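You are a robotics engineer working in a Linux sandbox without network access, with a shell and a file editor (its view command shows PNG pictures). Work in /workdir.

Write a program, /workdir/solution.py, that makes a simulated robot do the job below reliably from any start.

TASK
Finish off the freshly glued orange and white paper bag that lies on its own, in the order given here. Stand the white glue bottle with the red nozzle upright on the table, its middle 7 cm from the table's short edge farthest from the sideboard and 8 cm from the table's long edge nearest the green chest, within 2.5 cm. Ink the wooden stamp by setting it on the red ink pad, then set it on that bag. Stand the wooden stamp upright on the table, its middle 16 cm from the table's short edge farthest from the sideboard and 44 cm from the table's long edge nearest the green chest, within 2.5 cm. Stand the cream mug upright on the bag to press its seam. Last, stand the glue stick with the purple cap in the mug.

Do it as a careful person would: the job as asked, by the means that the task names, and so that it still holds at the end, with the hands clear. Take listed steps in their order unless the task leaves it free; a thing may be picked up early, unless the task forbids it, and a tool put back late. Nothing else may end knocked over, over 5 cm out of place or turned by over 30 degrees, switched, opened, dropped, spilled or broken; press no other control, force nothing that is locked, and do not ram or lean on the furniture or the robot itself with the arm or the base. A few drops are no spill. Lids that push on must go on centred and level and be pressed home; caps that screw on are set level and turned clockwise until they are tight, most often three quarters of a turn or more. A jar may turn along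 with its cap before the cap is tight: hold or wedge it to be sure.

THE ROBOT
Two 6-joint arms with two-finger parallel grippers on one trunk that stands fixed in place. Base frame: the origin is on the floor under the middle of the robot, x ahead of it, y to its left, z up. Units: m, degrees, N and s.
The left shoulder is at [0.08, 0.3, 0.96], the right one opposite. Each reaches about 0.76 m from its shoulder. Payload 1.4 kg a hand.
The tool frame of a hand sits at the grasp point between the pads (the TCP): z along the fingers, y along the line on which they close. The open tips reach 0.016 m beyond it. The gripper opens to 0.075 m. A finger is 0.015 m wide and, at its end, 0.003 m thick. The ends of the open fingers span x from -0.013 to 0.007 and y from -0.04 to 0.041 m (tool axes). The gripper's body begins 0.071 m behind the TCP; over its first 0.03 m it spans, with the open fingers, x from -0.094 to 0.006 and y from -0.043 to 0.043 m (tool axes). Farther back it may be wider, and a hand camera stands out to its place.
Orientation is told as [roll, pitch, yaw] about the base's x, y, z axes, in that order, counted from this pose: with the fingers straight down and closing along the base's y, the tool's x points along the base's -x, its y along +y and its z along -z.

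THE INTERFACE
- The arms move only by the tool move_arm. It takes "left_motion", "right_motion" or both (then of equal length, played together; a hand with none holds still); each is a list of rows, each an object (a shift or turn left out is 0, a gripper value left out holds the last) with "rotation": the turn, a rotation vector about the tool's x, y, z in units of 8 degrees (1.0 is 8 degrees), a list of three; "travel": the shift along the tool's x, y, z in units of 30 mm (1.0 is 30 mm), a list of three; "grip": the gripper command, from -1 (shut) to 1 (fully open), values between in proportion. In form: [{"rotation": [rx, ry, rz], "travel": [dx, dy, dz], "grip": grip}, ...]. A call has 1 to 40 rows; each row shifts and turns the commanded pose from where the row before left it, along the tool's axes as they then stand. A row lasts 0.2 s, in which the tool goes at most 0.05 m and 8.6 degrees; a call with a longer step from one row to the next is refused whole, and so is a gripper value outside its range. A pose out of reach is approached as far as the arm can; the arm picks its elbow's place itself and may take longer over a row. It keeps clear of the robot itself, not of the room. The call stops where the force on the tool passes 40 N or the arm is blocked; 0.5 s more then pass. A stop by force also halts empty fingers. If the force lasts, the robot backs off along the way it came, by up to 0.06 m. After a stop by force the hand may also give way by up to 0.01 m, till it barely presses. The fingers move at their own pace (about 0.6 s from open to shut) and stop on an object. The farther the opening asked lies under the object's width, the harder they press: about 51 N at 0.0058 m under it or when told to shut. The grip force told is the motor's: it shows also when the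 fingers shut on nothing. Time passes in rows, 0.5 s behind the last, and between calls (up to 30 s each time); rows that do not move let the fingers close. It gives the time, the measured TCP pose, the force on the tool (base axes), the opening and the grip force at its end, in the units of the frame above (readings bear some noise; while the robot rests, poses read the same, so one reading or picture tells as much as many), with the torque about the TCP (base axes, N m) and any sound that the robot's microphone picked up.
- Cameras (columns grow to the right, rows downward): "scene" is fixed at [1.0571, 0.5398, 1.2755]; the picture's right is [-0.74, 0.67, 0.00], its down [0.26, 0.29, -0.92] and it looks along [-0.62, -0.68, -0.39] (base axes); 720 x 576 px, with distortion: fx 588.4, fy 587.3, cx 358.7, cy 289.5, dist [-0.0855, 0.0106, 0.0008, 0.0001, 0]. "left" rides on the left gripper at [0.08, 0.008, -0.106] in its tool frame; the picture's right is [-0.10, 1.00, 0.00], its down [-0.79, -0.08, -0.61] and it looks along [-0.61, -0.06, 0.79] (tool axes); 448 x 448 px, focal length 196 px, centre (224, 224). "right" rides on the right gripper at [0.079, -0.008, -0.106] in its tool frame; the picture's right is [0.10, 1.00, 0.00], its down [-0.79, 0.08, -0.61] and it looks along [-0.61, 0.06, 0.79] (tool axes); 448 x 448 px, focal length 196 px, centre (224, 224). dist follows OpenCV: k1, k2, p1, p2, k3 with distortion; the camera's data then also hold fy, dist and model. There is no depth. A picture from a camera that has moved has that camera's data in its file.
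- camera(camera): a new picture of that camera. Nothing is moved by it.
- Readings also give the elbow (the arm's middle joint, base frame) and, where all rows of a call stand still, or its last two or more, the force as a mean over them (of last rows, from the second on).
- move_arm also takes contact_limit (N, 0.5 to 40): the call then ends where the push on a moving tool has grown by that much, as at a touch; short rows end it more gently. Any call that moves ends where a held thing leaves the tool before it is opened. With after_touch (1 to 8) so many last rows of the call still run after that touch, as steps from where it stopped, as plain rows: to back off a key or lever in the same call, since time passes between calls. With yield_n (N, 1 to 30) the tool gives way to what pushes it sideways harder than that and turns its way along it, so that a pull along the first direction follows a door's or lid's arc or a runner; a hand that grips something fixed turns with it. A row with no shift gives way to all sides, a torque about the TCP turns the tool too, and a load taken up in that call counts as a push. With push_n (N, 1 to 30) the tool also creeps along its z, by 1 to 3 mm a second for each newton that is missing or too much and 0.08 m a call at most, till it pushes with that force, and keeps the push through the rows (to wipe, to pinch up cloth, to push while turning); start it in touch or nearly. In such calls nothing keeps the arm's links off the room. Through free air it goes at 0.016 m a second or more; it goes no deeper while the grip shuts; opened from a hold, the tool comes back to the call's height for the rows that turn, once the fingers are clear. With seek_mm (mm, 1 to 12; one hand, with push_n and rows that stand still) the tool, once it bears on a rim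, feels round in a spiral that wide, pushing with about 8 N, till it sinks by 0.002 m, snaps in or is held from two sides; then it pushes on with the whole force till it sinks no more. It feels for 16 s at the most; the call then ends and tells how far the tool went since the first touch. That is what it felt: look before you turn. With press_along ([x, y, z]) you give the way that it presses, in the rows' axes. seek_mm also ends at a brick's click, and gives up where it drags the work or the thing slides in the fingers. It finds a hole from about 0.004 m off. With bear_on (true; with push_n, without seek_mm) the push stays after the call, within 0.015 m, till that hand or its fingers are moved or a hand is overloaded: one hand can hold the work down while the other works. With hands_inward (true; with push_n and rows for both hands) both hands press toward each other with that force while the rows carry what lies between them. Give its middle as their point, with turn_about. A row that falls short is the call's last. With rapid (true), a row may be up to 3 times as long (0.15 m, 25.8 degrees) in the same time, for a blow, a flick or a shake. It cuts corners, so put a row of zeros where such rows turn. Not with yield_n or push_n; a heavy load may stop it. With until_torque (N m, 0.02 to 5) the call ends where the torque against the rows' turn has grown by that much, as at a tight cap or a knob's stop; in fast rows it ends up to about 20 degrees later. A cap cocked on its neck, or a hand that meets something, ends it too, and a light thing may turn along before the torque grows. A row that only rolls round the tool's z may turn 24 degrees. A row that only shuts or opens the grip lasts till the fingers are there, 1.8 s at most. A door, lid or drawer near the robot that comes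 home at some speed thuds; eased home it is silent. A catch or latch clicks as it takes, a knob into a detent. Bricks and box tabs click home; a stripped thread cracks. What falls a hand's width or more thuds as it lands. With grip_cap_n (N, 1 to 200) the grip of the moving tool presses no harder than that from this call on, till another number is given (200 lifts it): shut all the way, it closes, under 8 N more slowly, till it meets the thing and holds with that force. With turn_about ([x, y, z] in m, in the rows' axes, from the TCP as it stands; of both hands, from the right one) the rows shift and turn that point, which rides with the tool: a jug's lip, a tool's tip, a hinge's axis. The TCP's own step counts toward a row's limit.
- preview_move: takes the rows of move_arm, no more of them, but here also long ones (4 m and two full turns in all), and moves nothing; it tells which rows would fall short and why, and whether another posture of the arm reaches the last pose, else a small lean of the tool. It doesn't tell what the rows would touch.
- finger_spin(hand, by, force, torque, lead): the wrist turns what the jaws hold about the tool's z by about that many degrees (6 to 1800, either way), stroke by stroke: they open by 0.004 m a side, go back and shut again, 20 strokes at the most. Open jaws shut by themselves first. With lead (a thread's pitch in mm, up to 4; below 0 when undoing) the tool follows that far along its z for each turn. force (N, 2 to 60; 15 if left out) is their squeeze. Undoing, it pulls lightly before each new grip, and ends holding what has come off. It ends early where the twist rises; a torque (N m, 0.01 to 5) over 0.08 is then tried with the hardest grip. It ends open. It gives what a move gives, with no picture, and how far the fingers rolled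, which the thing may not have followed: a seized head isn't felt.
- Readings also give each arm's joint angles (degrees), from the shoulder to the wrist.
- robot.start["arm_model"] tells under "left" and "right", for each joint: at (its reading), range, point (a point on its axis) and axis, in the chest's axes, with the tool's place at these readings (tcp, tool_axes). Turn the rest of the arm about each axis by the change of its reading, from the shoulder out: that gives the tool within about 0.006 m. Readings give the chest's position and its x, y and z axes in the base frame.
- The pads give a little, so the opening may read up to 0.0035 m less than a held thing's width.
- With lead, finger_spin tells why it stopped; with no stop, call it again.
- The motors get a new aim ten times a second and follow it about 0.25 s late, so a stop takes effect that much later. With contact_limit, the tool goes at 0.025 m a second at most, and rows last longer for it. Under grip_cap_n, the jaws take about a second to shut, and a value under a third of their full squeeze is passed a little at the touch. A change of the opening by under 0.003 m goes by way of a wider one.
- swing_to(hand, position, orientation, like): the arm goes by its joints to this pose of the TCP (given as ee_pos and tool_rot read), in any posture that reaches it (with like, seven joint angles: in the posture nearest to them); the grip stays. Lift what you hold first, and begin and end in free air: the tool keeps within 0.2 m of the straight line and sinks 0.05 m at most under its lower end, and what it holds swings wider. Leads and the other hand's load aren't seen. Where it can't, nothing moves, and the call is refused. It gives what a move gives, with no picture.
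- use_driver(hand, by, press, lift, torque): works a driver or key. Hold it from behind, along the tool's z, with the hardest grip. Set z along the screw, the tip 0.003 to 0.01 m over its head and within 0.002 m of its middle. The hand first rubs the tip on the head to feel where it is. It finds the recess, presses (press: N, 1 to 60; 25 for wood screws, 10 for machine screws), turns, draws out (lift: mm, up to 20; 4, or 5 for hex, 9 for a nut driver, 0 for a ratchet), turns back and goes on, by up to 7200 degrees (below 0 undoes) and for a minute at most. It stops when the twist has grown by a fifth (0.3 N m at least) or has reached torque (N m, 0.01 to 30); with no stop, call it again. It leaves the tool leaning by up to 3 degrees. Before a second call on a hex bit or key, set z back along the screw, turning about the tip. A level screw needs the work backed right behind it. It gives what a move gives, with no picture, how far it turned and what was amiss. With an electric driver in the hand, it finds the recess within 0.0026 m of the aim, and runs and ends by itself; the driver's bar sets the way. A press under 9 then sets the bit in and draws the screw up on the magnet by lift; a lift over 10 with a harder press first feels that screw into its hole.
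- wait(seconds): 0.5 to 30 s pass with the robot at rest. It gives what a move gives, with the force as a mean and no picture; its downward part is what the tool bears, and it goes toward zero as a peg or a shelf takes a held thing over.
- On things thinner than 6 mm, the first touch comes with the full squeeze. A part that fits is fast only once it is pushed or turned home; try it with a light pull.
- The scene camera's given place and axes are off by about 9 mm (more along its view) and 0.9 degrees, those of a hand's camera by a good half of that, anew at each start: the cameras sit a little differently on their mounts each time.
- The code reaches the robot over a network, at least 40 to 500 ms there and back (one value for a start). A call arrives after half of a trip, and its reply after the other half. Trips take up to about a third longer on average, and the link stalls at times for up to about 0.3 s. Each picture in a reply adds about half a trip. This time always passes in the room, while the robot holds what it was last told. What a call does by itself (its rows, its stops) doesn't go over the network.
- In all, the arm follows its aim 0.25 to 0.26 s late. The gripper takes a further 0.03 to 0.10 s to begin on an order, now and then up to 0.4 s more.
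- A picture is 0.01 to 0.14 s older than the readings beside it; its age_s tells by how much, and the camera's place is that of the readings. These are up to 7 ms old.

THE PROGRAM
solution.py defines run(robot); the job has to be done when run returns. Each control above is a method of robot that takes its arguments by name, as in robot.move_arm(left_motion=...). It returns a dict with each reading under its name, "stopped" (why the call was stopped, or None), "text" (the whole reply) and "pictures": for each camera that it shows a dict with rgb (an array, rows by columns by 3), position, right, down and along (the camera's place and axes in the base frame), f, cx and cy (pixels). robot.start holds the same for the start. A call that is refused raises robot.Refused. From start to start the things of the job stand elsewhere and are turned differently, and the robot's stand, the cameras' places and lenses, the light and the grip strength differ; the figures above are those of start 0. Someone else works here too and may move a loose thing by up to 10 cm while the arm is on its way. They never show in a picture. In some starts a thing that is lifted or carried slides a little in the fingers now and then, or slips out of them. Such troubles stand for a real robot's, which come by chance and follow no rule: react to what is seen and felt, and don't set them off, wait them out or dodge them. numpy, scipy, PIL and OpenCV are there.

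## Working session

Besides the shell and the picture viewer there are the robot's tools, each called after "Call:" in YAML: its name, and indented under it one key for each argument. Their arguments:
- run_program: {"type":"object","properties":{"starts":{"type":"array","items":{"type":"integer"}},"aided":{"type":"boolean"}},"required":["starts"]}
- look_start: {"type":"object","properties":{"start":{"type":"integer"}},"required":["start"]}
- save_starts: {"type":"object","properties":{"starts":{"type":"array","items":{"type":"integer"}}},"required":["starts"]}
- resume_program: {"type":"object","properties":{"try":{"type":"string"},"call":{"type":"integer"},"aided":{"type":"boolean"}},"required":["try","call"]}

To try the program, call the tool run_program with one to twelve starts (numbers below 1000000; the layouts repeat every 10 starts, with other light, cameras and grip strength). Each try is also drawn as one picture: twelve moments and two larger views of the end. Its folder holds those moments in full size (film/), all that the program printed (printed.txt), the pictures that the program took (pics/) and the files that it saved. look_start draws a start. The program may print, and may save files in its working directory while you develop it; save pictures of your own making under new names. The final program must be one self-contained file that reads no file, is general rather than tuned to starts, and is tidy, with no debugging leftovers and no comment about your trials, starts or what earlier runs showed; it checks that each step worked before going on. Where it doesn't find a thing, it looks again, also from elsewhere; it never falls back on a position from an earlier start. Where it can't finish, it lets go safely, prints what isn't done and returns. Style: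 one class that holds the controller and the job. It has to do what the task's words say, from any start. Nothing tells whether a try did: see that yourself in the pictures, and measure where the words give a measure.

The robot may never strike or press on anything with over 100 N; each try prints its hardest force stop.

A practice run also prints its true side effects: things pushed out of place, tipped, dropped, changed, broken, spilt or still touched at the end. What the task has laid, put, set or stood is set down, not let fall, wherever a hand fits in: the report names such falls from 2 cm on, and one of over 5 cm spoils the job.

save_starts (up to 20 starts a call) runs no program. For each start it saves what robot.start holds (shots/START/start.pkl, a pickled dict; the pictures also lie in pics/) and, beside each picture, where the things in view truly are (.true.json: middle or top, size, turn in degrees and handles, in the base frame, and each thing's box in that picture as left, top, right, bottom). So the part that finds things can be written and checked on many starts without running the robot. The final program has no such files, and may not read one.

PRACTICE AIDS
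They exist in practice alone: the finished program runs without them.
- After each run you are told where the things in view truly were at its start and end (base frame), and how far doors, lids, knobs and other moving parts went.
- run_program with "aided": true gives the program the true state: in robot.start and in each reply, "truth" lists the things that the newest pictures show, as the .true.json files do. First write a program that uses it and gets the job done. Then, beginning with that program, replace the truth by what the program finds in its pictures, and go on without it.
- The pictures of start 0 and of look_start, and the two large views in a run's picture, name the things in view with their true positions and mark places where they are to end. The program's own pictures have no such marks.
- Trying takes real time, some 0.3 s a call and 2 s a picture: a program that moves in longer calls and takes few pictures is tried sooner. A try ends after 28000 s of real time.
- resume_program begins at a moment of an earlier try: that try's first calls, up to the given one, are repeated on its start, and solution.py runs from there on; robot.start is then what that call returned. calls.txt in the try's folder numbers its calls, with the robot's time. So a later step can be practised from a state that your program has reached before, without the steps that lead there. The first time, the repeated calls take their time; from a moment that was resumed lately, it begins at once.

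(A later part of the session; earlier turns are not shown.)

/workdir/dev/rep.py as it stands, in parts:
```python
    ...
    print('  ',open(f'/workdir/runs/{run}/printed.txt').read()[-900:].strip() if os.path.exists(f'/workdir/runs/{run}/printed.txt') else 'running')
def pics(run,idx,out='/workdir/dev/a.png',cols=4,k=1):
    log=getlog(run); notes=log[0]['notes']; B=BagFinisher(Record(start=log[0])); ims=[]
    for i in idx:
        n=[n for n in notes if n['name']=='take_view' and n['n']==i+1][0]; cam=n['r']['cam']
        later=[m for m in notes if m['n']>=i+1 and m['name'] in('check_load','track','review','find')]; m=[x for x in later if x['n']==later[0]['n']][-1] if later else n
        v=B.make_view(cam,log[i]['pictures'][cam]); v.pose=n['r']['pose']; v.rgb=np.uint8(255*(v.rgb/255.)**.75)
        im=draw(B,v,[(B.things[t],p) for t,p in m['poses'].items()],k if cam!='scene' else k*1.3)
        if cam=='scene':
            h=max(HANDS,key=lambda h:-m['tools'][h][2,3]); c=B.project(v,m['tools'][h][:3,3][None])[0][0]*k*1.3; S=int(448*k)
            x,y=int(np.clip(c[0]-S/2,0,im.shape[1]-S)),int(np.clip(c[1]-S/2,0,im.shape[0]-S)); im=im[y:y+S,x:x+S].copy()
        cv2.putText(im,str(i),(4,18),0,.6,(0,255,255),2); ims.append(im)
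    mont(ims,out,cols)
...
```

Call:
run_program:
  starts: [510,511,512,513,514,515,516,517,518,519]
  aided: false

```text
start 510: the program ran to its end; ended at 335 s after 188 calls; force stops 0; side effects: none; picture: runs/015_start510/film.png
truly, at the start (base frame, m): glue bottle middle [0.403, -0.238, 0.765], turned -87.0 degrees; rubber stamp middle [0.71, 0.074, 0.789], turned 0.0 degrees; ink pad top [0.653, -0.023, 0.764], turned -90.0 degrees; folded bag blank middle [0.379, -0.047, 0.751], its own corners [[0.348, 0.037, 0.751], [0.345, -0.112, 0.751], [0.33, -0.125, 0.751], [0.334, 0.038, 0.751]], 49% lying open; mug middle [0.759, -0.274, 0.797], turned 8.0 degrees; glue stick middle [0.531, -0.273, 0.798], turned 109.0 degrees; pressed-flat bag blank middle [0.422, 0.299, 0.754], its own corners [[0.517, 0.281, 0.754], [0.398, 0.392, 0.754], [0.328, 0.317, 0.754], [0.447, 0.206, 0.754]], 100% lying open; printed sheet middle [0.425, 0.253, 0.753], its own corners [[0.326, 0.372, 0.753], [0.298, 0.164, 0.753], [0.524, 0.134, 0.752], [0.552, 0.343, 0.752]], 100% lying open; printed sheet middle [0.426, 0.252, 0.753], its own corners [[0.326, 0.371, 0.753], [0.3, 0.162, 0.753], [0.526, 0.134, 0.753], [0.552, 0.343, 0.753]], 100% lying open; printed sheet middle [0.43, 0.256, 0.752], its own corners [[0.333, 0.377, 0.752], [0.302, 0.169, 0.752], [0.527, 0.136, 0.752], [0.558, 0.343, 0.751]], 100% lying open; printed sheet middle [0.428, 0.251, 0.752], its own corners [[0.327, 0.369, 0.752], [0.303, 0.16, 0.752], [0.529, 0.134, 0.752], [0.553, 0.343, 0.752]], 100% lying open; printed sheet middle [0.419, 0.244, 0.75], its own corners [[0.314, 0.358, 0.75], [0.297, 0.149, 0.75], [0.524, 0.131, 0.75], [0.541, 0.34, 0.75]], 100% lying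 open; plain sheet middle [0.413, 0.433, 0.808], its own corners [[0.288, 0.411, 0.797], [0.477, 0.322, 0.811], [0.539, 0.455, 0.799], [0.349, 0.544, 0.812]], 100% lying open; pressed-flat bag blank middle [0.47, 0.206, 0.761], its own corners [[0.374, 0.213, 0.763], [0.505, 0.117, 0.762], [0.566, 0.199, 0.757], [0.435, 0.296, 0.758]], 100% lying open; drink sachet middle [0.491, 0.414, 0.798], turned -91.0 degrees; drink sachet middle [0.49, 0.412, 0.789], turned -94.0 degrees
truly, at the end (base frame, m): glue bottle middle [0.369, -0.242, 0.799], turned -180.0 degrees; rubber stamp middle [0.731, -0.149, 0.789], turned -74.0 degrees; ink pad top [0.653, -0.023, 0.764], turned -90.0 degrees; folded bag blank middle [0.38, -0.047, 0.75], its own corners [[0.349, 0.037, 0.751], [0.347, -0.112, 0.751], [0.332, -0.126, 0.751], [0.335, 0.037, 0.751]], 49% lying open; mug middle [0.383, -0.026, 0.798], turned 104.0 degrees; glue stick middle [0.383, -0.048, 0.806], turned 178.0 degrees; plain sheet middle [0.413, 0.433, 0.808], its own corners [[0.288, 0.411, 0.797], [0.477, 0.322, 0.811], [0.539, 0.455, 0.799], [0.349, 0.544, 0.812]], 100% lying open; glue nozzle middle [0.368, -0.242, 0.868], turned to 0.0 degrees (shut 0.0, open 180.0); glue cap middle [0.369, -0.242, 0.849], turned -180.0 degrees; drink sachet middle [0.491, 0.414, 0.798], turned -91.0 degrees; drink sachet middle [0.49, 0.412, 0.789], turned -94.0 degrees; wafer pack middle [0.502, 0.52, 0.77], turned -25.0 degrees; wooden bowl middle [0.51, 0.502, 0.781], turned -90.0 degrees; pressed-flat bag blank middle [0.422, 0.299, 0.754], its own corners [[0.517, 0.281, 0.754], [0.398, 0.392, 0.754], [0.328, 0.317, 0.754], [0.447, 0.206, 0.754]], 100% lying open; wooden stick middle [0.562, 0.579, 0.82], turned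 -22.0 degrees; printed sheet middle [0.425, 0.253, 0.753], its own corners [[0.326, 0.372, 0.753], [0.298, 0.164, 0.753], [0.524, 0.134, 0.752], [0.552, 0.343, 0.752]], 100% lying open
truly, parts that move: glue nozzle turns from 0 (shut) to 180 (open) degrees: -0 at the start, -0 to -0 on the way, 0 at the end

start 511: the program ran to its end; ended at 418 s after 200 calls; force stops 0; side effects: none; picture: runs/015_start511/film.png
truly, at the start (base frame, m): glue bottle middle [0.488, 0.082, 0.765], turned -42.0 degrees; rubber stamp middle [0.513, 0.534, 0.789], turned 45.0 degrees; ink pad top [0.513, 0.411, 0.764], turned -45.0 degrees; folded bag blank middle [0.337, 0.199, 0.751], its own corners [[0.255, 0.237, 0.751], [0.358, 0.13, 0.751], [0.357, 0.109, 0.751], [0.245, 0.228, 0.751]], 49% lying open; mug middle [0.691, 0.244, 0.797], turned -50.0 degrees; glue stick middle [0.568, 0.128, 0.798], turned -155.0 degrees; top bag of the finished pile middle [0.455, 0.325, 0.771], its own corners [[0.361, 0.326, 0.768], [0.497, 0.236, 0.772], [0.554, 0.321, 0.772], [0.418, 0.411, 0.767]], 100% lying open; second bag of the finished pile middle [0.458, 0.32, 0.77], its own corners [[0.365, 0.32, 0.767], [0.501, 0.231, 0.771], [0.557, 0.317, 0.771], [0.421, 0.406, 0.766]], 100% lying open; pressed-flat waffle bag middle [0.454, 0.293, 0.752], its own corners [[0.357, 0.29, 0.752], [0.498, 0.208, 0.752], [0.55, 0.296, 0.752], [0.409, 0.379, 0.752]], 100% lying open; pressed-flat waffle bag middle [0.452, 0.29, 0.751], its own corners [[0.355, 0.285, 0.751], [0.498, 0.206, 0.751], [0.548, 0.296, 0.751], [0.406, 0.375, 0.751]], 100% lying open; pressed-flat waffle bag middle [0.482, 0.288, 0.767], its own corners [[0.386, 0.284, 0.767], [0.527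, 0.203, 0.767], [0.578, 0.292, 0.766], [0.437, 0.373, 0.766]], 100% lying open; pressed-flat waffle bag middle [0.48, 0.288, 0.764], its own corners [[0.383, 0.287, 0.764], [0.522, 0.201, 0.764], [0.576, 0.289, 0.764], [0.437, 0.374, 0.764]], 100% lying open; pressed-flat waffle bag middle [0.473, 0.282, 0.761], its own corners [[0.377, 0.288, 0.761], [0.509, 0.192, 0.761], [0.57, 0.275, 0.76], [0.438, 0.371, 0.761]], 100% lying open; pressed-flat waffle bag middle [0.487, 0.293, 0.769], its own corners [[0.391, 0.286, 0.769], [0.534, 0.209, 0.769], [0.583, 0.299, 0.768], [0.439, 0.377, 0.768]], 100% lying open; pressed-flat waffle bag middle [0.47, 0.28, 0.759], its own corners [[0.374, 0.291, 0.759], [0.502, 0.189, 0.759], [0.566, 0.27, 0.758], [0.439, 0.371, 0.759]], 100% lying open; pressed-flat waffle bag middle [0.486, 0.29, 0.768], its own corners [[0.39, 0.284, 0.768], [0.533, 0.206, 0.768], [0.582, 0.296, 0.767], [0.439, 0.374, 0.767]], 100% lying open
truly, at the end (base frame, m): glue bottle middle [0.468, 0.058, 0.799], turned 14.0 degrees; rubber stamp middle [0.655, 0.376, 0.789], turned -28.0 degrees; ink pad top [0.513, 0.411, 0.764], turned -45.0 degrees; folded bag blank middle [0.338, 0.202, 0.75], its own corners [[0.256, 0.238, 0.751], [0.361, 0.133, 0.751], [0.36, 0.112, 0.751], [0.246, 0.229, 0.751]], 52% lying open; mug middle [0.358, 0.19, 0.798], turned -48.0 degrees; glue stick middle [0.342, 0.208, 0.806], turned -138.0 degrees; pressed-flat bag blank middle [0.27, 0.471, 0.765], its own corners [[0.184, 0.426, 0.769], [0.347, 0.412, 0.765], [0.356, 0.515, 0.759], [0.193, 0.529, 0.764]], 100% lying open; top blank of the fanned pile middle [0.267, 0.443, 0.769], its own corners [[0.179, 0.426, 0.771], [0.325, 0.399, 0.769], [0.336, 0.382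, 0.77], [0.176, 0.412, 0.772]], 52% lying open; pressed-flat bag blank middle [0.262, 0.442, 0.768], its own corners [[0.174, 0.402, 0.77], [0.335, 0.38, 0.768], [0.349, 0.481, 0.763], [0.188, 0.504, 0.766]], 100% lying open; pressed-flat bag blank middle [0.251, 0.451, 0.766], its own corners [[0.166, 0.405, 0.768], [0.328, 0.393, 0.766], [0.336, 0.496, 0.76], [0.173, 0.508, 0.763]], 100% lying open; pressed-flat bag blank middle [0.287, 0.484, 0.762], its own corners [[0.21, 0.426, 0.767], [0.373, 0.439, 0.76], [0.364, 0.542, 0.755], [0.202, 0.529, 0.761]], 100% lying open; pressed-flat bag blank middle [0.251, 0.442, 0.764], its own corners [[0.171, 0.388, 0.766], [0.334, 0.393, 0.764], [0.331, 0.496, 0.758], [0.168, 0.491, 0.762]], 100% lying open; pressed-flat bag blank middle [0.237, 0.438, 0.763], its own corners [[0.158, 0.383, 0.764], [0.321, 0.39, 0.764], [0.317, 0.492, 0.758], [0.154, 0.486, 0.76]], 100% lying open; pressed-flat bag blank middle [0.222, 0.443, 0.761], its own corners [[0.149, 0.38, 0.763], [0.31, 0.404, 0.762], [0.294, 0.506, 0.757], [0.133, 0.481, 0.758]], 100% lying open; pressed-flat bag blank middle [0.226, 0.428, 0.761], its own corners [[0.148, 0.37, 0.762], [0.311, 0.382, 0.762], [0.303, 0.485, 0.757], [0.141, 0.473, 0.757]], 100% lying open; pressed-flat bag blank middle [0.226, 0.423, 0.76], its own corners [[0.155, 0.358, 0.761], [0.315, 0.387, 0.761], [0.297, 0.488, 0.756], [0.137, 0.459, 0.757]], 100% lying open
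truly, parts that move: glue nozzle turns from 0 (shut) to 180 (open) degrees: -0 at the start, -0 to -0 on the way, 0 at the end

start 512: the program ran to its end; ended at 357 s after 196 calls; force stops 0; side effects: none; picture: runs/015_start512/film.png
truly, at the start (base frame, m): glue bottle middle [0.353, -0.188, 0.765], turned -87.0 degrees; rubber stamp middle [0.642, 0.116, 0.789], turned 0.0 degrees; ink pad top [0.603, 0.027, 0.764], turned -90.0 degrees; folded bag blank middle [0.329, 0.003, 0.751], its own corners [[0.298, 0.087, 0.751], [0.295, -0.062, 0.751], [0.28, -0.075, 0.751], [0.284, 0.088, 0.751]], 49% lying open; mug middle [0.674, -0.218, 0.797], turned -1.0 degrees; glue stick middle [0.374, -0.124, 0.798], turned -112.0 degrees; pressed-flat bag blank middle [0.42, 0.256, 0.761], its own corners [[0.324, 0.263, 0.763], [0.455, 0.167, 0.762], [0.516, 0.25, 0.757], [0.385, 0.346, 0.758]], 100% lying open; printed sheet middle [0.376, 0.302, 0.753], its own corners [[0.276, 0.421, 0.753], [0.25, 0.212, 0.753], [0.476, 0.184, 0.753], [0.502, 0.393, 0.753]], 100% lying open; printed sheet middle [0.378, 0.301, 0.752], its own corners [[0.277, 0.419, 0.752], [0.253, 0.21, 0.752], [0.479, 0.184, 0.752], [0.503, 0.393, 0.752]], 100% lying open; printed sheet middle [0.375, 0.304, 0.753], its own corners [[0.276, 0.422, 0.753], [0.248, 0.214, 0.753], [0.474, 0.185, 0.752], [0.502, 0.393, 0.752]], 100% lying open; printed sheet middle [0.38, 0.306, 0.752], its own corners [[0.283, 0.427, 0.752], [0.252, 0.22, 0.752], [0.477, 0.186, 0.752], [0.508, 0.393, 0.751]], 100% lying open; printed sheet middle [0.38, 0.298, 0.751], its own corners [[0.282, 0.418, 0.751], [0.252, 0.21, 0.751], [0.478, 0.179, 0.751], [0.508, 0.387, 0.751]], 100%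 lying open; pressed-flat bag blank middle [0.412, 0.243, 0.761], its own corners [[0.317, 0.257, 0.762], [0.44, 0.15, 0.762], [0.507, 0.228, 0.757], [0.384, 0.335, 0.757]], 100% lying open; pressed-flat bag blank middle [0.428, 0.242, 0.763], its own corners [[0.333, 0.259, 0.764], [0.452, 0.149, 0.764], [0.522, 0.224, 0.758], [0.403, 0.335, 0.76]], 100% lying open; pressed-flat bag blank middle [0.409, 0.239, 0.76], its own corners [[0.313, 0.243, 0.761], [0.447, 0.151, 0.761], [0.505, 0.235, 0.756], [0.371, 0.328, 0.757]], 100% lying open; printed sheet middle [0.369, 0.294, 0.75], its own corners [[0.264, 0.408, 0.75], [0.247, 0.199, 0.75], [0.474, 0.181, 0.75], [0.491, 0.39, 0.75]], 100% lying open
truly, at the end (base frame, m): glue bottle middle [0.322, -0.195, 0.799], turned 45.0 degrees; rubber stamp middle [0.675, -0.102, 0.789], turned 179.0 degrees; ink pad top [0.603, 0.027, 0.764], turned -90.0 degrees; folded bag blank middle [0.33, 0.004, 0.75], its own corners [[0.299, 0.088, 0.751], [0.297, -0.061, 0.751], [0.281, -0.074, 0.751], [0.285, 0.089, 0.751]], 50% lying open; mug middle [0.35, 0.028, 0.798], turned 61.0 degrees; glue stick middle [0.342, 0.012, 0.806], turned -97.0 degrees; plain sheet middle [0.363, 0.483, 0.808], its own corners [[0.238, 0.461, 0.797], [0.427, 0.372, 0.811], [0.489, 0.505, 0.799], [0.299, 0.594, 0.812]], 100% lying open; cracker pack middle [0.378, 0.555, 0.777], turned -15.0 degrees; drink sachet middle [0.441, 0.464, 0.798], turned -91.0 degrees; drink sachet middle [0.44, 0.462, 0.789], turned -94.0 degrees; drink sachet middle [0.439, 0.464, 0.781], turned -88.0 degrees; wafer pack middle [0.452, 0.57, 0.77], turned -25.0 degrees; wooden bowl middle [0.46, 0.552, 0.781], turned -90.0 degrees; pressed-flat bag blank middle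 [0.372, 0.349, 0.754], its own corners [[0.467, 0.331, 0.754], [0.348, 0.443, 0.754], [0.277, 0.367, 0.754], [0.397, 0.256, 0.754]], 100% lying open; wooden stick middle [0.512, 0.629, 0.82], turned -22.0 degrees; glue nozzle middle [0.322, -0.195, 0.868], turned to 0.0 degrees (shut 0.0, open 180.0)
truly, parts that move: glue nozzle turns from 0 (shut) to 180 (open) degrees: -0 at the start, -0 to -0 on the way, 0 at the end

start 513: the program ran to its end; ended at 355 s after 195 calls; force stops 0; side effects: none; picture: runs/015_start513/film.png
truly, at the start (base frame, m): glue bottle middle [0.353, -0.288, 0.765], turned -87.0 degrees; rubber stamp middle [0.6, 0.02, 0.789], turned 0.0 degrees; ink pad top [0.603, -0.073, 0.764], turned -90.0 degrees; folded bag blank middle [0.329, -0.097, 0.751], its own corners [[0.298, -0.013, 0.751], [0.295, -0.162, 0.751], [0.28, -0.175, 0.751], [0.284, -0.012, 0.751]], 49% lying open; mug middle [0.595, -0.314, 0.797], turned 85.0 degrees; glue stick middle [0.451, -0.341, 0.798], turned -92.0 degrees; plain sheet middle [0.363, 0.383, 0.808], its own corners [[0.238, 0.361, 0.797], [0.427, 0.272, 0.811], [0.489, 0.405, 0.799], [0.299, 0.494, 0.812]], 100% lying open; drink sachet middle [0.441, 0.364, 0.798], turned -91.0 degrees; drink sachet middle [0.44, 0.362, 0.789], turned -94.0 degrees; drink sachet middle [0.439, 0.364, 0.781], turned -88.0 degrees; drink sachet middle [0.438, 0.362, 0.773], turned -91.0 degrees; drink sachet middle [0.437, 0.364, 0.764], turned -94.0 degrees; pressed-flat bag blank middle [0.372, 0.249, 0.754], its own corners [[0.467, 0.231, 0.754], [0.348, 0.343, 0.754], [0.277, 0.267, 0.754], [0.397, 0.156, 0.754]], 100% lying open; glue cap middle [0.304, -0.29, 0.765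], turned -87.0 degrees; jar lid middle [0.503, -0.269, 0.775], turned 59.0 degrees; glue nozzle middle [0.285, -0.292, 0.765], turned to -0.0 degrees (shut 0.0, open 180.0)
truly, at the end (base frame, m): glue bottle middle [0.317, -0.294, 0.799], turned 16.0 degrees; rubber stamp middle [0.678, -0.198, 0.789], turned -118.0 degrees; ink pad top [0.603, -0.072, 0.764], turned -90.0 degrees; folded bag blank middle [0.334, -0.101, 0.75], its own corners [[0.3, -0.018, 0.751], [0.302, -0.167, 0.751], [0.288, -0.181, 0.751], [0.286, -0.018, 0.751]], 51% lying open; mug middle [0.319, -0.092, 0.798], turned 152.0 degrees; glue stick middle [0.329, -0.1, 0.806], turned -58.0 degrees; glue nozzle middle [0.317, -0.294, 0.868], turned to 0.0 degrees (shut 0.0, open 180.0); plain sheet middle [0.363, 0.383, 0.808], its own corners [[0.238, 0.361, 0.797], [0.427, 0.272, 0.811], [0.489, 0.405, 0.799], [0.299, 0.494, 0.812]], 100% lying open; glue cap middle [0.317, -0.294, 0.849], turned 16.0 degrees; cracker pack middle [0.378, 0.455, 0.777], turned -15.0 degrees; wafer pack middle [0.452, 0.47, 0.77], turned -25.0 degrees; drink sachet middle [0.441, 0.364, 0.798], turned -91.0 degrees; drink sachet middle [0.44, 0.362, 0.789], turned -94.0 degrees; wooden bowl middle [0.46, 0.452, 0.781], turned -90.0 degrees; wooden stick middle [0.512, 0.529, 0.82], turned -22.0 degrees; drink sachet middle [0.439, 0.364, 0.781], turned -88.0 degrees
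truly, parts that move: glue nozzle turns from 0 (shut) to 180 (open) degrees: -0 at the start, -0 to -0 on the way, 0 at the end

start 514: the program ran to its end; ended at 394 s after 192 calls; force stops 0; side effects: none; picture: runs/015_start514/film.png
truly, at the start (base frame, m): glue bottle middle [0.403, -0.288, 0.765], turned -87.0 degrees; rubber stamp middle [0.675, 0.018, 0.789], turned 0.0 degrees; ink pad top [0.653, -0.073, 0.764], turned -90.0 degrees; folded bag blank middle [0.379, -0.097, 0.751], its own corners [[0.348, -0.013, 0.751], [0.345, -0.162, 0.751], [0.33, -0.175, 0.751], [0.334, -0.012, 0.751]], 49% lying open; mug middle [0.753, -0.319, 0.797], turned 19.0 degrees; glue stick middle [0.488, -0.274, 0.798], turned 10.0 degrees; plain sheet middle [0.413, 0.383, 0.808], its own corners [[0.288, 0.361, 0.797], [0.477, 0.272, 0.811], [0.539, 0.405, 0.799], [0.349, 0.494, 0.812]], 100% lying open; glue cap middle [0.354, -0.29, 0.765], turned -87.0 degrees; glue nozzle middle [0.335, -0.292, 0.765], turned to -0.0 degrees (shut 0.0, open 180.0); drink sachet middle [0.491, 0.364, 0.798], turned -91.0 degrees; pressed-flat bag blank middle [0.422, 0.249, 0.754], its own corners [[0.517, 0.231, 0.754], [0.398, 0.343, 0.754], [0.327, 0.267, 0.754], [0.447, 0.156, 0.754]], 100% lying open; drink sachet middle [0.49, 0.362, 0.789], turned -94.0 degrees; drink sachet middle [0.489, 0.364, 0.781], turned -88.0 degrees; drink sachet middle [0.488, 0.362, 0.773], turned -91.0 degrees; drink sachet middle [0.487, 0.364, 0.764], turned -94.0 degrees; printed sheet middle [0.425, 0.204, 0.753], its own corners [[0.326, 0.322, 0.753], [0.298, 0.114, 0.753], [0.524, 0.085, 0.752], [0.552, 0.293, 0.752]], 100% lying open
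truly, at the end (base frame, m): glue bottle middle [0.375, -0.293, 0.799], turned 15.0 degrees; rubber stamp middle [0.732, -0.193, 0.789], turned -57.0 degrees; ink pad top [0.653, -0.072, 0.764], turned -90.0 degrees; folded bag blank middle [0.378, -0.096, 0.75], its own corners [[0.349, -0.012, 0.751], [0.344, -0.161, 0.751], [0.329, -0.174, 0.751], [0.335, -0.011, 0.751]], 49% lying open; mug middle [0.371, -0.078, 0.798], turned 123.0 degrees; glue stick middle [0.379, -0.091, 0.806], turned 42.0 degrees; glue nozzle middle [0.375, -0.293, 0.868], turned to 0.0 degrees (shut 0.0, open 180.0); glue cap middle [0.375, -0.293, 0.849], turned 15.0 degrees; plain sheet middle [0.413, 0.383, 0.808], its own corners [[0.288, 0.361, 0.797], [0.477, 0.272, 0.811], [0.539, 0.405, 0.799], [0.349, 0.494, 0.812]], 100% lying open; cracker pack middle [0.428, 0.455, 0.777], turned -15.0 degrees; wafer pack middle [0.502, 0.47, 0.77], turned -25.0 degrees; drink sachet middle [0.491, 0.364, 0.798], turned -91.0 degrees; drink sachet middle [0.49, 0.362, 0.789], turned -94.0 degrees; wooden bowl middle [0.51, 0.452, 0.781], turned -90.0 degrees; drink sachet middle [0.489, 0.364, 0.781], turned -88.0 degrees; wooden stick middle [0.562, 0.529, 0.82], turned -22.0 degrees
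truly, parts that move: glue nozzle turns from 0 (shut) to 180 (open) degrees: -0 at the start, -0 to -0 on the way, 0 at the end

start 515: the program ran to its end; ended at 345 s after 191 calls; force stops 0; side effects: none; picture: runs/015_start515/film.png
truly, at the start (base frame, m): glue bottle middle [0.353, -0.188, 0.765], turned -87.0 degrees; rubber stamp middle [0.629, 0.111, 0.789], turned 0.0 degrees; ink pad top [0.603, 0.027, 0.764], turned -90.0 degrees; folded bag blank middle [0.329, 0.003, 0.751], its own corners [[0.298, 0.087, 0.751], [0.295, -0.062, 0.751], [0.28, -0.075, 0.751], [0.284, 0.088, 0.751]], 49% lying open; mug middle [0.639, -0.21, 0.797], turned -78.0 degrees; glue stick middle [0.503, -0.225, 0.798], turned -139.0 degrees; pressed-flat bag blank middle [0.42, 0.256, 0.761], its own corners [[0.324, 0.263, 0.763], [0.455, 0.167, 0.762], [0.516, 0.25, 0.757], [0.385, 0.346, 0.758]], 100% lying open; printed sheet middle [0.376, 0.302, 0.753], its own corners [[0.276, 0.421, 0.753], [0.25, 0.212, 0.753], [0.476, 0.184, 0.753], [0.502, 0.393, 0.753]], 100% lying open; printed sheet middle [0.375, 0.304, 0.753], its own corners [[0.276, 0.422, 0.753], [0.248, 0.214, 0.753], [0.474, 0.185, 0.752], [0.502, 0.393, 0.752]], 100% lying open; printed sheet middle [0.378, 0.301, 0.752], its own corners [[0.277, 0.419, 0.752], [0.253, 0.21, 0.752], [0.479, 0.184, 0.752], [0.503, 0.393, 0.752]], 100% lying open; printed sheet middle [0.38, 0.306, 0.752], its own corners [[0.283, 0.427, 0.752], [0.252, 0.22, 0.752], [0.477, 0.186, 0.752], [0.508, 0.393, 0.751]], 100% lying open; pressed-flat bag blank middle [0.412, 0.243, 0.761], its own corners [[0.317, 0.257, 0.762], [0.44, 0.15, 0.762], [0.507, 0.228, 0.757], [0.384, 0.335, 0.757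]], 100% lying open; printed sheet middle [0.369, 0.294, 0.75], its own corners [[0.264, 0.408, 0.75], [0.247, 0.199, 0.75], [0.474, 0.181, 0.75], [0.491, 0.39, 0.75]], 100% lying open; pressed-flat bag blank middle [0.428, 0.242, 0.763], its own corners [[0.333, 0.259, 0.764], [0.452, 0.149, 0.764], [0.522, 0.224, 0.758], [0.403, 0.335, 0.76]], 100% lying open; pressed-flat bag blank middle [0.409, 0.239, 0.76], its own corners [[0.313, 0.243, 0.761], [0.447, 0.151, 0.761], [0.505, 0.235, 0.756], [0.371, 0.328, 0.757]], 100% lying open; pressed-flat bag blank middle [0.41, 0.236, 0.759], its own corners [[0.313, 0.237, 0.76], [0.45, 0.148, 0.759], [0.506, 0.234, 0.755], [0.369, 0.323, 0.756]], 100% lying open
truly, at the end (base frame, m): glue bottle middle [0.318, -0.188, 0.799], turned -179.0 degrees; rubber stamp middle [0.679, -0.098, 0.789], turned -179.0 degrees; ink pad top [0.603, 0.028, 0.764], turned -90.0 degrees; folded bag blank middle [0.329, 0.003, 0.75], its own corners [[0.299, 0.088, 0.751], [0.296, -0.061, 0.751], [0.281, -0.075, 0.751], [0.285, 0.088, 0.751]], 49% lying open; mug middle [0.344, -0.009, 0.798], turned -57.0 degrees; glue stick middle [0.335, 0.004, 0.806], turned -65.0 degrees; plain sheet middle [0.363, 0.483, 0.808], its own corners [[0.238, 0.461, 0.797], [0.427, 0.372, 0.811], [0.489, 0.505, 0.799], [0.299, 0.594, 0.812]], 100% lying open; pressed-flat bag blank middle [0.372, 0.349, 0.754], its own corners [[0.467, 0.331, 0.754], [0.348, 0.443, 0.754], [0.277, 0.367, 0.754], [0.397, 0.256, 0.754]], 100% lying open; glue nozzle middle [0.318, -0.188, 0.868], turned to 0.0 degrees (shut 0.0, open 180.0); glue cap middle [0.318, -0.188, 0.849], turned -179.0 degrees; printed sheet middle [0.375, 0.304, 0.753], its own corners [[0.276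, 0.422, 0.753], [0.248, 0.214, 0.753], [0.474, 0.185, 0.752], [0.502, 0.393, 0.752]], 100% lying open; printed sheet middle [0.376, 0.302, 0.753], its own corners [[0.276, 0.421, 0.753], [0.25, 0.212, 0.753], [0.476, 0.184, 0.753], [0.502, 0.393, 0.753]], 100% lying open; printed sheet middle [0.369, 0.294, 0.75], its own corners [[0.264, 0.408, 0.75], [0.247, 0.199, 0.75], [0.474, 0.181, 0.75], [0.491, 0.39, 0.75]], 100% lying open; pressed-flat bag blank middle [0.42, 0.256, 0.761], its own corners [[0.324, 0.263, 0.763], [0.455, 0.167, 0.762], [0.516, 0.25, 0.757], [0.385, 0.346, 0.758]], 100% lying open; pressed-flat bag blank middle [0.412, 0.243, 0.761], its own corners [[0.317, 0.257, 0.762], [0.44, 0.15, 0.762], [0.507, 0.228, 0.757], [0.384, 0.335, 0.757]], 100% lying open; pressed-flat bag blank middle [0.409, 0.239, 0.76], its own corners [[0.313, 0.243, 0.761], [0.447, 0.151, 0.761], [0.505, 0.235, 0.756], [0.371, 0.328, 0.757]], 100% lying open
truly, parts that move: glue nozzle turns from 0 (shut) to 180 (open) degrees: -0 at the start, -0 to -0 on the way, 0 at the end

start 516: the program ran to its end; ended at 433 s after 200 calls; force stops 0; side effects: none; picture: runs/015_start516/film.png
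truly, at the start (base frame, m): glue bottle middle [0.353, -0.238, 0.765], turned -87.0 degrees; rubber stamp middle [0.66, 0.063, 0.789], turned 0.0 degrees; ink pad top [0.603, -0.023, 0.764], turned -90.0 degrees; folded bag blank middle [0.329, -0.047, 0.751], its own corners [[0.298, 0.037, 0.751], [0.295, -0.112, 0.751], [0.28, -0.125, 0.751], [0.284, 0.038, 0.751]], 49% lying open; mug middle [0.726, -0.254, 0.797], turned -40.0 degrees; glue stick middle [0.496, -0.281, 0.798], turned -143.0 degrees; pressed-flat bag blank middle [0.372, 0.299, 0.754], its own corners [[0.467, 0.281, 0.754], [0.348, 0.393, 0.754], [0.277, 0.317, 0.754], [0.397, 0.206, 0.754]], 100% lying open; printed sheet middle [0.38, 0.256, 0.752], its own corners [[0.283, 0.377, 0.752], [0.252, 0.17, 0.752], [0.477, 0.136, 0.752], [0.508, 0.343, 0.751]], 100% lying open; printed sheet middle [0.376, 0.252, 0.753], its own corners [[0.276, 0.371, 0.753], [0.25, 0.162, 0.753], [0.476, 0.134, 0.753], [0.502, 0.343, 0.753]], 100% lying open; printed sheet middle [0.375, 0.254, 0.753], its own corners [[0.276, 0.372, 0.753], [0.248, 0.164, 0.753], [0.474, 0.135, 0.752], [0.502, 0.343, 0.752]], 100% lying open; printed sheet middle [0.378, 0.251, 0.752], its own corners [[0.277, 0.369, 0.752], [0.253, 0.16, 0.752], [0.479, 0.134, 0.752], [0.503, 0.343, 0.752]], 100% lying open; printed sheet middle [0.38, 0.248, 0.751], its own corners [[0.282, 0.368, 0.751], [0.252, 0.16, 0.751], [0.478, 0.129, 0.751], [0.508, 0.337, 0.751]], 100% lying open; drink sachet middle [0.441, 0.414, 0.798], turned -91.0 degrees; printed sheet middle [0.369, 0.244, 0.75], its own corners [[0.264, 0.358, 0.75], [0.247, 0.149, 0.75], [0.474, 0.131, 0.75], [0.491, 0.34, 0.75]], 100% lying open; drink sachet middle [0.44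, 0.412, 0.789], turned -94.0 degrees; plain sheet middle [0.363, 0.433, 0.808], its own corners [[0.238, 0.411, 0.797], [0.427, 0.322, 0.811], [0.489, 0.455, 0.799], [0.299, 0.544, 0.812]], 100% lying open
truly, at the end (base frame, m): glue bottle middle [0.319, -0.24, 0.799], turned 180.0 degrees; rubber stamp middle [0.676, -0.152, 0.789], turned -134.0 degrees; ink pad top [0.603, -0.022, 0.764], turned -90.0 degrees; folded bag blank middle [0.329, -0.048, 0.75], its own corners [[0.298, 0.037, 0.751], [0.295, -0.112, 0.751], [0.28, -0.126, 0.751], [0.284, 0.037, 0.751]], 49% lying open; mug middle [0.347, -0.03, 0.798], turned 50.0 degrees; glue stick middle [0.334, -0.041, 0.806], turned -129.0 degrees; plain sheet middle [0.363, 0.433, 0.808], its own corners [[0.238, 0.411, 0.797], [0.427, 0.322, 0.811], [0.489, 0.455, 0.799], [0.299, 0.544, 0.812]], 100% lying open; drink sachet middle [0.441, 0.414, 0.798], turned -91.0 degrees; drink sachet middle [0.44, 0.412, 0.789], turned -94.0 degrees; drink sachet middle [0.439, 0.414, 0.781], turned -88.0 degrees; glue nozzle middle [0.319, -0.24, 0.868], turned to 0.0 degrees (shut 0.0, open 180.0); wafer pack middle [0.452, 0.52, 0.77], turned -25.0 degrees; wooden bowl middle [0.46, 0.502, 0.781], turned -90.0 degrees; glue cap middle [0.319, -0.24, 0.849], turned 180.0 degrees; pressed-flat bag blank middle [0.372, 0.299, 0.754], its own corners [[0.467, 0.281, 0.754], [0.348, 0.393, 0.754], [0.277, 0.317, 0.754], [0.397, 0.206, 0.754]], 100% lying open; printed sheet middle [0.38, 0.256, 0.752], its own corners [[0.283, 0.377, 0.752], [0.252, 0.17, 0.752], [0.477, 0.136, 0.752], [0.508, 0.343, 0.751]], 100% lying open
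truly, parts that move: glue nozzle turns from 0 (shut) to 180 (open) degrees: -0 at the start, -0 to -0 on the way, 0 at the end

start 517: the program ran to its end; ended at 372 s after 185 calls; force stops 0; side effects: none; picture: runs/015_start517/film.png
truly, at the start (base frame, m): glue bottle middle [0.353, -0.238, 0.765], turned -87.0 degrees; rubber stamp middle [0.704, 0.064, 0.789], turned 0.0 degrees; ink pad top [0.603, -0.023, 0.764], turned -90.0 degrees; folded bag blank middle [0.329, -0.047, 0.751], its own corners [[0.298, 0.037, 0.751], [0.295, -0.112, 0.751], [0.28, -0.125, 0.751], [0.284, 0.038, 0.751]], 49% lying open; mug middle [0.689, -0.252, 0.797], turned 162.0 degrees; glue stick middle [0.49, -0.283, 0.798], turned -23.0 degrees; pressed-flat bag blank middle [0.372, 0.299, 0.754], its own corners [[0.467, 0.281, 0.754], [0.348, 0.393, 0.754], [0.277, 0.317, 0.754], [0.397, 0.206, 0.754]], 100% lying open; printed sheet middle [0.38, 0.256, 0.752], its own corners [[0.283, 0.377, 0.752], [0.252, 0.17, 0.752], [0.477, 0.136, 0.752], [0.508, 0.343, 0.751]], 100% lying open; printed sheet middle [0.376, 0.252, 0.753], its own corners [[0.276, 0.371, 0.753], [0.25, 0.162, 0.753], [0.476, 0.134, 0.753], [0.502, 0.343, 0.753]], 100% lying open; printed sheet middle [0.375, 0.254, 0.753], its own corners [[0.276, 0.372, 0.753], [0.248, 0.164, 0.753], [0.474, 0.135, 0.752], [0.502, 0.343, 0.752]], 100% lying open; printed sheet middle [0.378, 0.251, 0.752], its own corners [[0.277, 0.369, 0.752], [0.253, 0.16, 0.752], [0.479, 0.134, 0.752], [0.503, 0.343, 0.752]], 100% lying open; printed sheet middle [0.38, 0.248, 0.751], its own corners [[0.282, 0.368, 0.751], [0.252, 0.16, 0.751], [0.478, 0.129, 0.751], [0.508, 0.337, 0.751]],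 100% lying open; printed sheet middle [0.369, 0.244, 0.75], its own corners [[0.264, 0.358, 0.75], [0.247, 0.149, 0.75], [0.474, 0.131, 0.75], [0.491, 0.34, 0.75]], 100% lying open; drink sachet middle [0.441, 0.414, 0.798], turned -91.0 degrees; drink sachet middle [0.44, 0.412, 0.789], turned -94.0 degrees; pressed-flat bag blank middle [0.42, 0.206, 0.761], its own corners [[0.324, 0.213, 0.763], [0.455, 0.117, 0.762], [0.516, 0.2, 0.757], [0.385, 0.296, 0.758]], 100% lying open
truly, at the end (base frame, m): glue bottle middle [0.32, -0.24, 0.799], turned 179.0 degrees; rubber stamp middle [0.677, -0.152, 0.789], turned -89.0 degrees; ink pad top [0.603, -0.022, 0.764], turned -90.0 degrees; folded bag blank middle [0.334, -0.044, 0.75], its own corners [[0.301, 0.04, 0.751], [0.301, -0.109, 0.751], [0.286, -0.123, 0.751], [0.287, 0.04, 0.751]], 52% lying open; mug middle [0.325, -0.054, 0.798], turned -141.0 degrees; glue stick middle [0.338, -0.045, 0.806], turned 56.0 degrees; plain sheet middle [0.363, 0.433, 0.808], its own corners [[0.238, 0.411, 0.797], [0.427, 0.322, 0.811], [0.489, 0.455, 0.799], [0.299, 0.544, 0.812]], 100% lying open; cracker pack middle [0.378, 0.505, 0.777], turned -15.0 degrees; drink sachet middle [0.441, 0.414, 0.798], turned -91.0 degrees; drink sachet middle [0.44, 0.412, 0.789], turned -94.0 degrees; drink sachet middle [0.439, 0.414, 0.781], turned -88.0 degrees; glue nozzle middle [0.32, -0.24, 0.868], turned to 0.0 degrees (shut 0.0, open 180.0); wafer pack middle [0.452, 0.52, 0.77], turned -25.0 degrees; drink sachet middle [0.438, 0.412, 0.773], turned -91.0 degrees; wooden bowl middle [0.46, 0.502, 0.781], turned -90.0 degrees; glue cap middle [0.32, -0.24, 0.849], turned 179.0 degrees
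truly, parts that move: glue nozzle turns from 0 (shut) to 180 (open) degrees: -0 at the start, -0 to -0 on the way, 0 at the end

start 518: the program ran to its end; ended at 430 s after 229 calls; force stops 0; side effects: none; picture: runs/015_start518/film.png
truly, at the start (base frame, m): glue bottle middle [0.303, -0.238, 0.765], turned -87.0 degrees; rubber stamp middle [0.547, 0.072, 0.789], turned 0.0 degrees; ink pad top [0.553, -0.023, 0.764], turned -90.0 degrees; folded bag blank middle [0.279, -0.047, 0.751], its own corners [[0.248, 0.037, 0.751], [0.245, -0.112, 0.751], [0.23, -0.125, 0.751], [0.234, 0.038, 0.751]], 49% lying open; mug middle [0.614, -0.266, 0.797], turned -94.0 degrees; glue stick middle [0.396, -0.237, 0.798], turned -138.0 degrees; jar lid middle [0.453, -0.219, 0.775], turned 59.0 degrees; drink sachet middle [0.391, 0.414, 0.798], turned -91.0 degrees; drink sachet middle [0.39, 0.412, 0.789], turned -94.0 degrees; pressed-flat bag blank middle [0.322, 0.299, 0.754], its own corners [[0.417, 0.281, 0.754], [0.298, 0.393, 0.754], [0.227, 0.317, 0.754], [0.347, 0.206, 0.754]], 100% lying open; printed sheet middle [0.33, 0.256, 0.752], its own corners [[0.233, 0.377, 0.752], [0.202, 0.17, 0.752], [0.427, 0.136, 0.752], [0.458, 0.343, 0.751]], 100% lying open; drink sachet middle [0.389, 0.414, 0.781], turned -88.0 degrees; pressed-flat bag blank middle [0.37, 0.206, 0.761], its own corners [[0.274, 0.213, 0.763], [0.405, 0.117, 0.762], [0.466, 0.2, 0.757], [0.335, 0.296, 0.758]], 100% lying open; balm jar middle [0.453, -0.219, 0.764], turned 59.0 degrees; printed sheet middle [0.326, 0.252, 0.753], its own corners [[0.226, 0.371, 0.753], [0.2, 0.162, 0.753], [0.426, 0.134, 0.753], [0.452, 0.343, 0.753]], 100% lying open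; printed sheet middle [0.328, 0.251, 0.752], its own corners [[0.227, 0.369, 0.752], [0.203, 0.16, 0.752], [0.429, 0.134, 0.752], [0.453, 0.343, 0.752]], 100% lying open
truly, at the end (base frame, m): glue bottle middle [0.27, -0.246, 0.799], turned 164.0 degrees; rubber stamp middle [0.63, -0.153, 0.789], turned -179.0 degrees; ink pad top [0.553, -0.023, 0.764], turned -90.0 degrees; folded bag blank middle [0.279, -0.047, 0.75], its own corners [[0.248, 0.038, 0.751], [0.245, -0.111, 0.751], [0.229, -0.124, 0.751], [0.234, 0.039, 0.751]], 49% lying open; mug middle [0.293, -0.059, 0.798], turned -49.0 degrees; glue stick middle [0.278, -0.046, 0.806], turned -153.0 degrees; plain sheet middle [0.313, 0.433, 0.808], its own corners [[0.188, 0.411, 0.797], [0.377, 0.322, 0.811], [0.439, 0.455, 0.799], [0.249, 0.544, 0.812]], 100% lying open; cracker pack middle [0.328, 0.505, 0.777], turned -15.0 degrees; drink sachet middle [0.391, 0.414, 0.798], turned -91.0 degrees; drink sachet middle [0.39, 0.412, 0.789], turned -94.0 degrees; drink sachet middle [0.389, 0.414, 0.781], turned -88.0 degrees; wafer pack middle [0.402, 0.52, 0.77], turned -25.0 degrees; drink sachet middle [0.388, 0.412, 0.773], turned -91.0 degrees; wooden bowl middle [0.41, 0.502, 0.781], turned -90.0 degrees; drink sachet middle [0.387, 0.414, 0.764], turned -94.0 degrees; glue nozzle middle [0.27, -0.246, 0.868], turned to 0.0 degrees (shut 0.0, open 180.0)
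truly, parts that move: glue nozzle turns from 0 (shut) to 180 (open) degrees: -0 at the start, -0 to -0 on the way, 0 at the end

start 519: the program ran to its end; ended at 352 s after 191 calls; force stops 0; side effects: none; picture: runs/015_start519/film.png
truly, at the start (base frame, m): glue bottle middle [0.353, -0.238, 0.765], turned -87.0 degrees; rubber stamp middle [0.706, 0.068, 0.789], turned 0.0 degrees; ink pad top [0.603, -0.023, 0.764], turned -90.0 degrees; folded bag blank middle [0.329, -0.047, 0.751], its own corners [[0.298, 0.037, 0.751], [0.295, -0.112, 0.751], [0.28, -0.125, 0.751], [0.284, 0.038, 0.751]], 49% lying open; mug middle [0.661, -0.263, 0.797], turned -80.0 degrees; glue stick middle [0.581, -0.257, 0.798], turned -176.0 degrees; plain sheet middle [0.363, 0.433, 0.808], its own corners [[0.238, 0.411, 0.797], [0.427, 0.322, 0.811], [0.489, 0.455, 0.799], [0.299, 0.544, 0.812]], 100% lying open; glue nozzle middle [0.285, -0.242, 0.765], turned to -0.0 degrees (shut 0.0, open 180.0); glue cap middle [0.304, -0.24, 0.765], turned -87.0 degrees; pressed-flat bag blank middle [0.372, 0.299, 0.754], its own corners [[0.467, 0.281, 0.754], [0.348, 0.392, 0.754], [0.278, 0.317, 0.754], [0.397, 0.206, 0.754]], 100% lying open; printed sheet middle [0.376, 0.252, 0.753], its own corners [[0.276, 0.371, 0.753], [0.25, 0.162, 0.753], [0.476, 0.134, 0.753], [0.502, 0.343, 0.753]], 100% lying open; printed sheet middle [0.375, 0.253, 0.753], its own corners [[0.276, 0.372, 0.753], [0.248, 0.164, 0.753], [0.474, 0.134, 0.752], [0.502, 0.343, 0.752]], 100% lying open; drink sachet middle [0.441, 0.414, 0.798], turned -91.0 degrees; printed sheet middle [0.378, 0.251, 0.752], its own corners [[0.277, 0.369, 0.752], [0.253, 0.16, 0.752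], [0.479, 0.134, 0.752], [0.503, 0.343, 0.752]], 100% lying open; printed sheet middle [0.38, 0.256, 0.752], its own corners [[0.283, 0.377, 0.752], [0.252, 0.169, 0.752], [0.477, 0.136, 0.752], [0.508, 0.343, 0.751]], 100% lying open; printed sheet middle [0.369, 0.244, 0.75], its own corners [[0.264, 0.358, 0.75], [0.247, 0.149, 0.75], [0.474, 0.131, 0.75], [0.491, 0.34, 0.75]], 100% lying open
truly, at the end (base frame, m): glue bottle middle [0.317, -0.242, 0.799], turned 180.0 degrees; rubber stamp middle [0.678, -0.153, 0.789], turned -31.0 degrees; ink pad top [0.603, -0.023, 0.764], turned -90.0 degrees; folded bag blank middle [0.33, -0.047, 0.75], its own corners [[0.298, 0.038, 0.751], [0.296, -0.111, 0.751], [0.281, -0.125, 0.751], [0.284, 0.038, 0.751]], 49% lying open; mug middle [0.345, -0.059, 0.798], turned -43.0 degrees; glue stick middle [0.332, -0.049, 0.806], turned -168.0 degrees; plain sheet middle [0.363, 0.433, 0.808], its own corners [[0.238, 0.411, 0.797], [0.427, 0.322, 0.811], [0.489, 0.455, 0.799], [0.299, 0.544, 0.812]], 100% lying open; cracker pack middle [0.378, 0.505, 0.777], turned -15.0 degrees; drink sachet middle [0.441, 0.414, 0.798], turned -91.0 degrees; drink sachet middle [0.44, 0.412, 0.789], turned -94.0 degrees; drink sachet middle [0.439, 0.414, 0.781], turned -88.0 degrees; glue nozzle middle [0.317, -0.242, 0.868], turned to 0.0 degrees (shut 0.0, open 180.0); wafer pack middle [0.452, 0.52, 0.77], turned -25.0 degrees; wooden bowl middle [0.46, 0.502, 0.781], turned -90.0 degrees; glue cap middle [0.317, -0.242, 0.849], turned 180.0 degrees; wooden stick middle [0.512, 0.579, 0.82], turned -22.0 degrees
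truly, parts that move: glue nozzle turns from 0 (shut) to 180 (open) degrees: -0 at the start, -0 to -0 on the way, 0 at the end
```

```bash
cd /workdir; cp solution.py dev/final_015.py; for s in 510 511 512 513 514 515 516 517 518 519; do echo -n "$s: "; ls runs/015_start$s/pics/*_scene.png | wc -l; cat runs/015_start$s/printed.txt; done
cat > dev/y2.py <<'E'
import sys,glob,cv2,numpy as np
# montage of the hand pictures taken just after each release
run=sys.argv[1]; rows=[]
for spec in sys.argv[2:]:
    s,*idx=spec.split(':'); idx=[int(i) for i in idx] or [11,16]
    sc=sorted(glob.glob(f'/workdir/runs/{run}_start{s}/pics/*_scene.png')); ims=[]
    for i in idx:
        n=int(sc[i].split('/')[-1][:3]); hand=glob.glob(f'/workdir/runs/{run}_start{s}/pics/{n-1:03d}_*.png')
        for f in (sc[i],hand[0]):
            im=cv2.imread(f); im=cv2.resize(im,(int(im.shape[1]*300/im.shape[0]),300),interpolation=cv2.INTER_AREA)
            cv2.putText(im,f'{s} {f.split("/")[-1][:-4]}',(4,16),0,.5,(0,255,255),2); ims.append(im)
    rows.append(np.hstack(ims))
w=max(r.shape[1] for r in rows)
cv2.imwrite('/workdir/dev/a.png',np.vstack([np.pad(r,((0,0),(0,w-r.shape[1]),(0,0))) for r in rows]))
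E
python dev/y2.py 015 510 511 512 513 514
```

```text
510: 35
511: 36
512: 36
513: 36
514: 36
515: 35
516: 36
517: 34
518: 44
519: 35
```

View /workdir/dev/a.png

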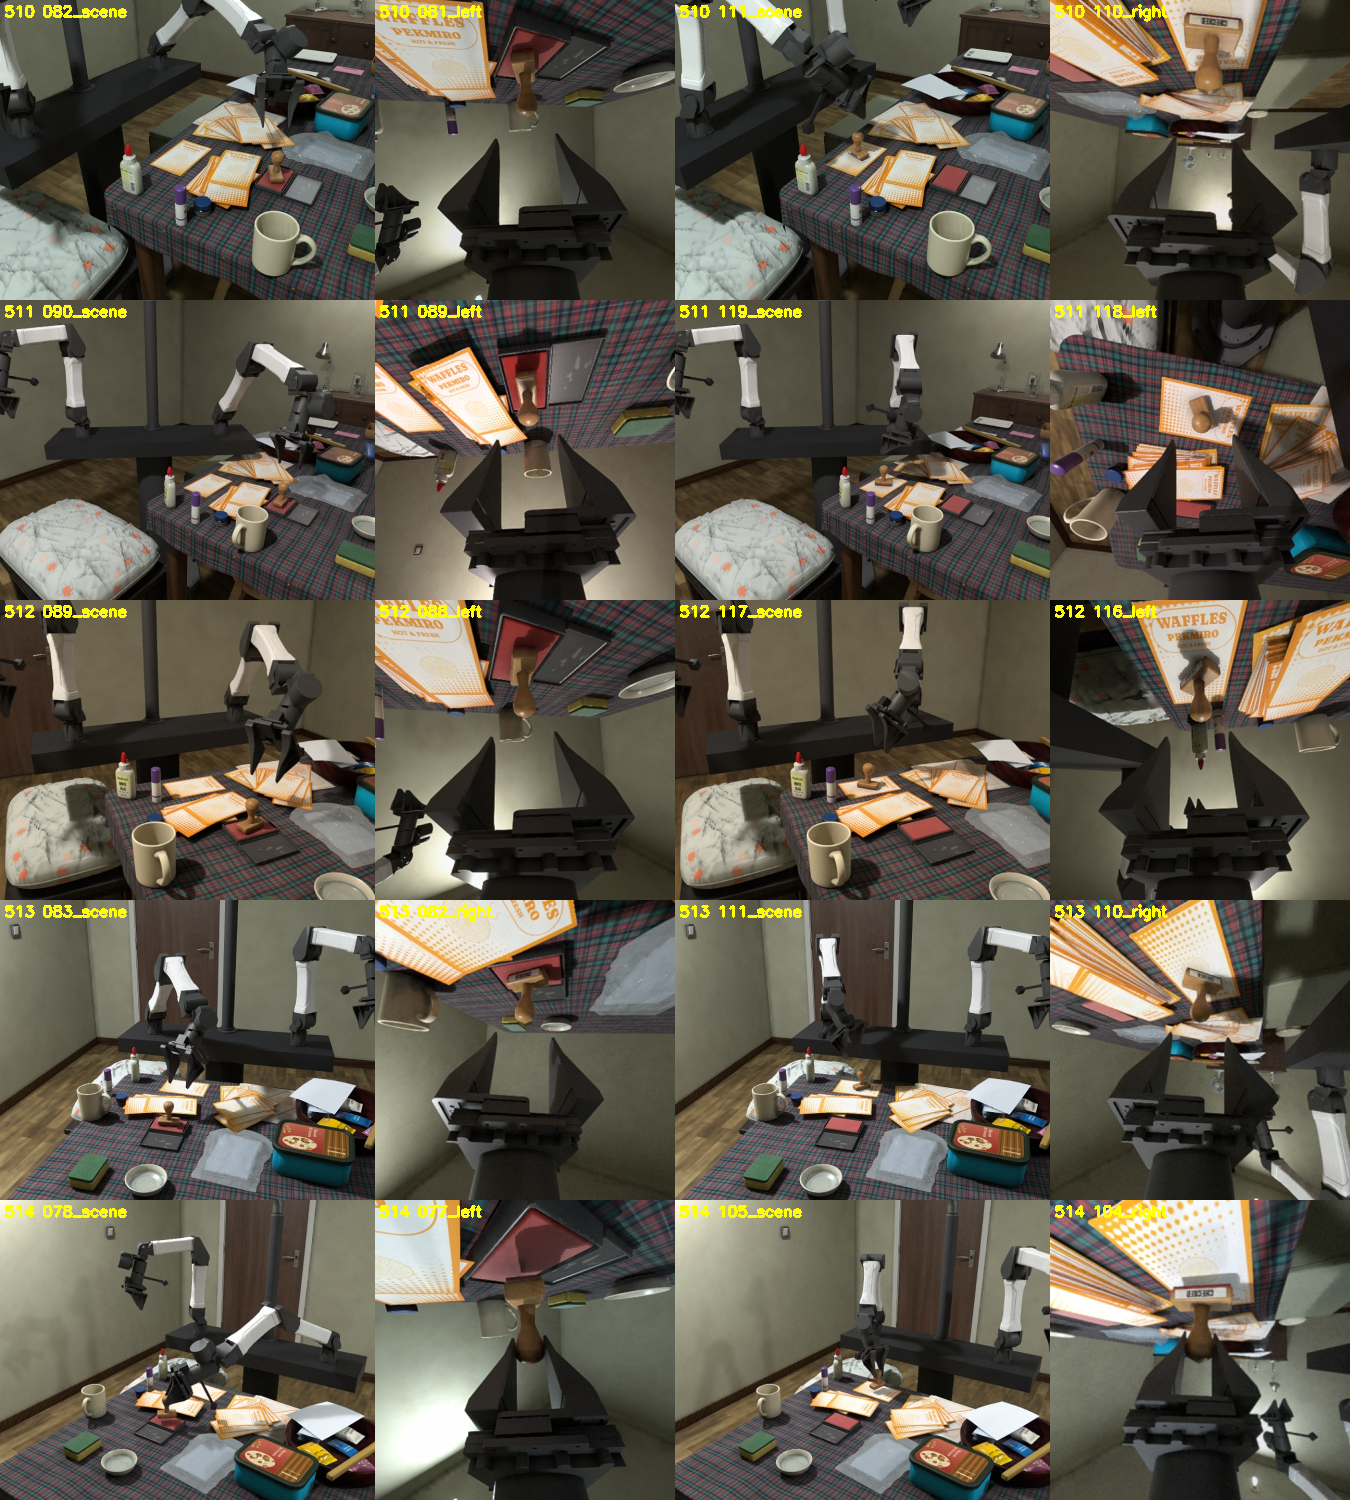

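```bash
cd /workdir; python dev/y2.py 015 514:12:17 515 516 517 518:18:23 519
```

```text
Traceback (most recent call last):
  File "/workdir/dev/y2.py", line 9, in <module>
    for f in (sc[i],hand[0]):
                    ~~~~^^^
IndexError: list index out of range
```

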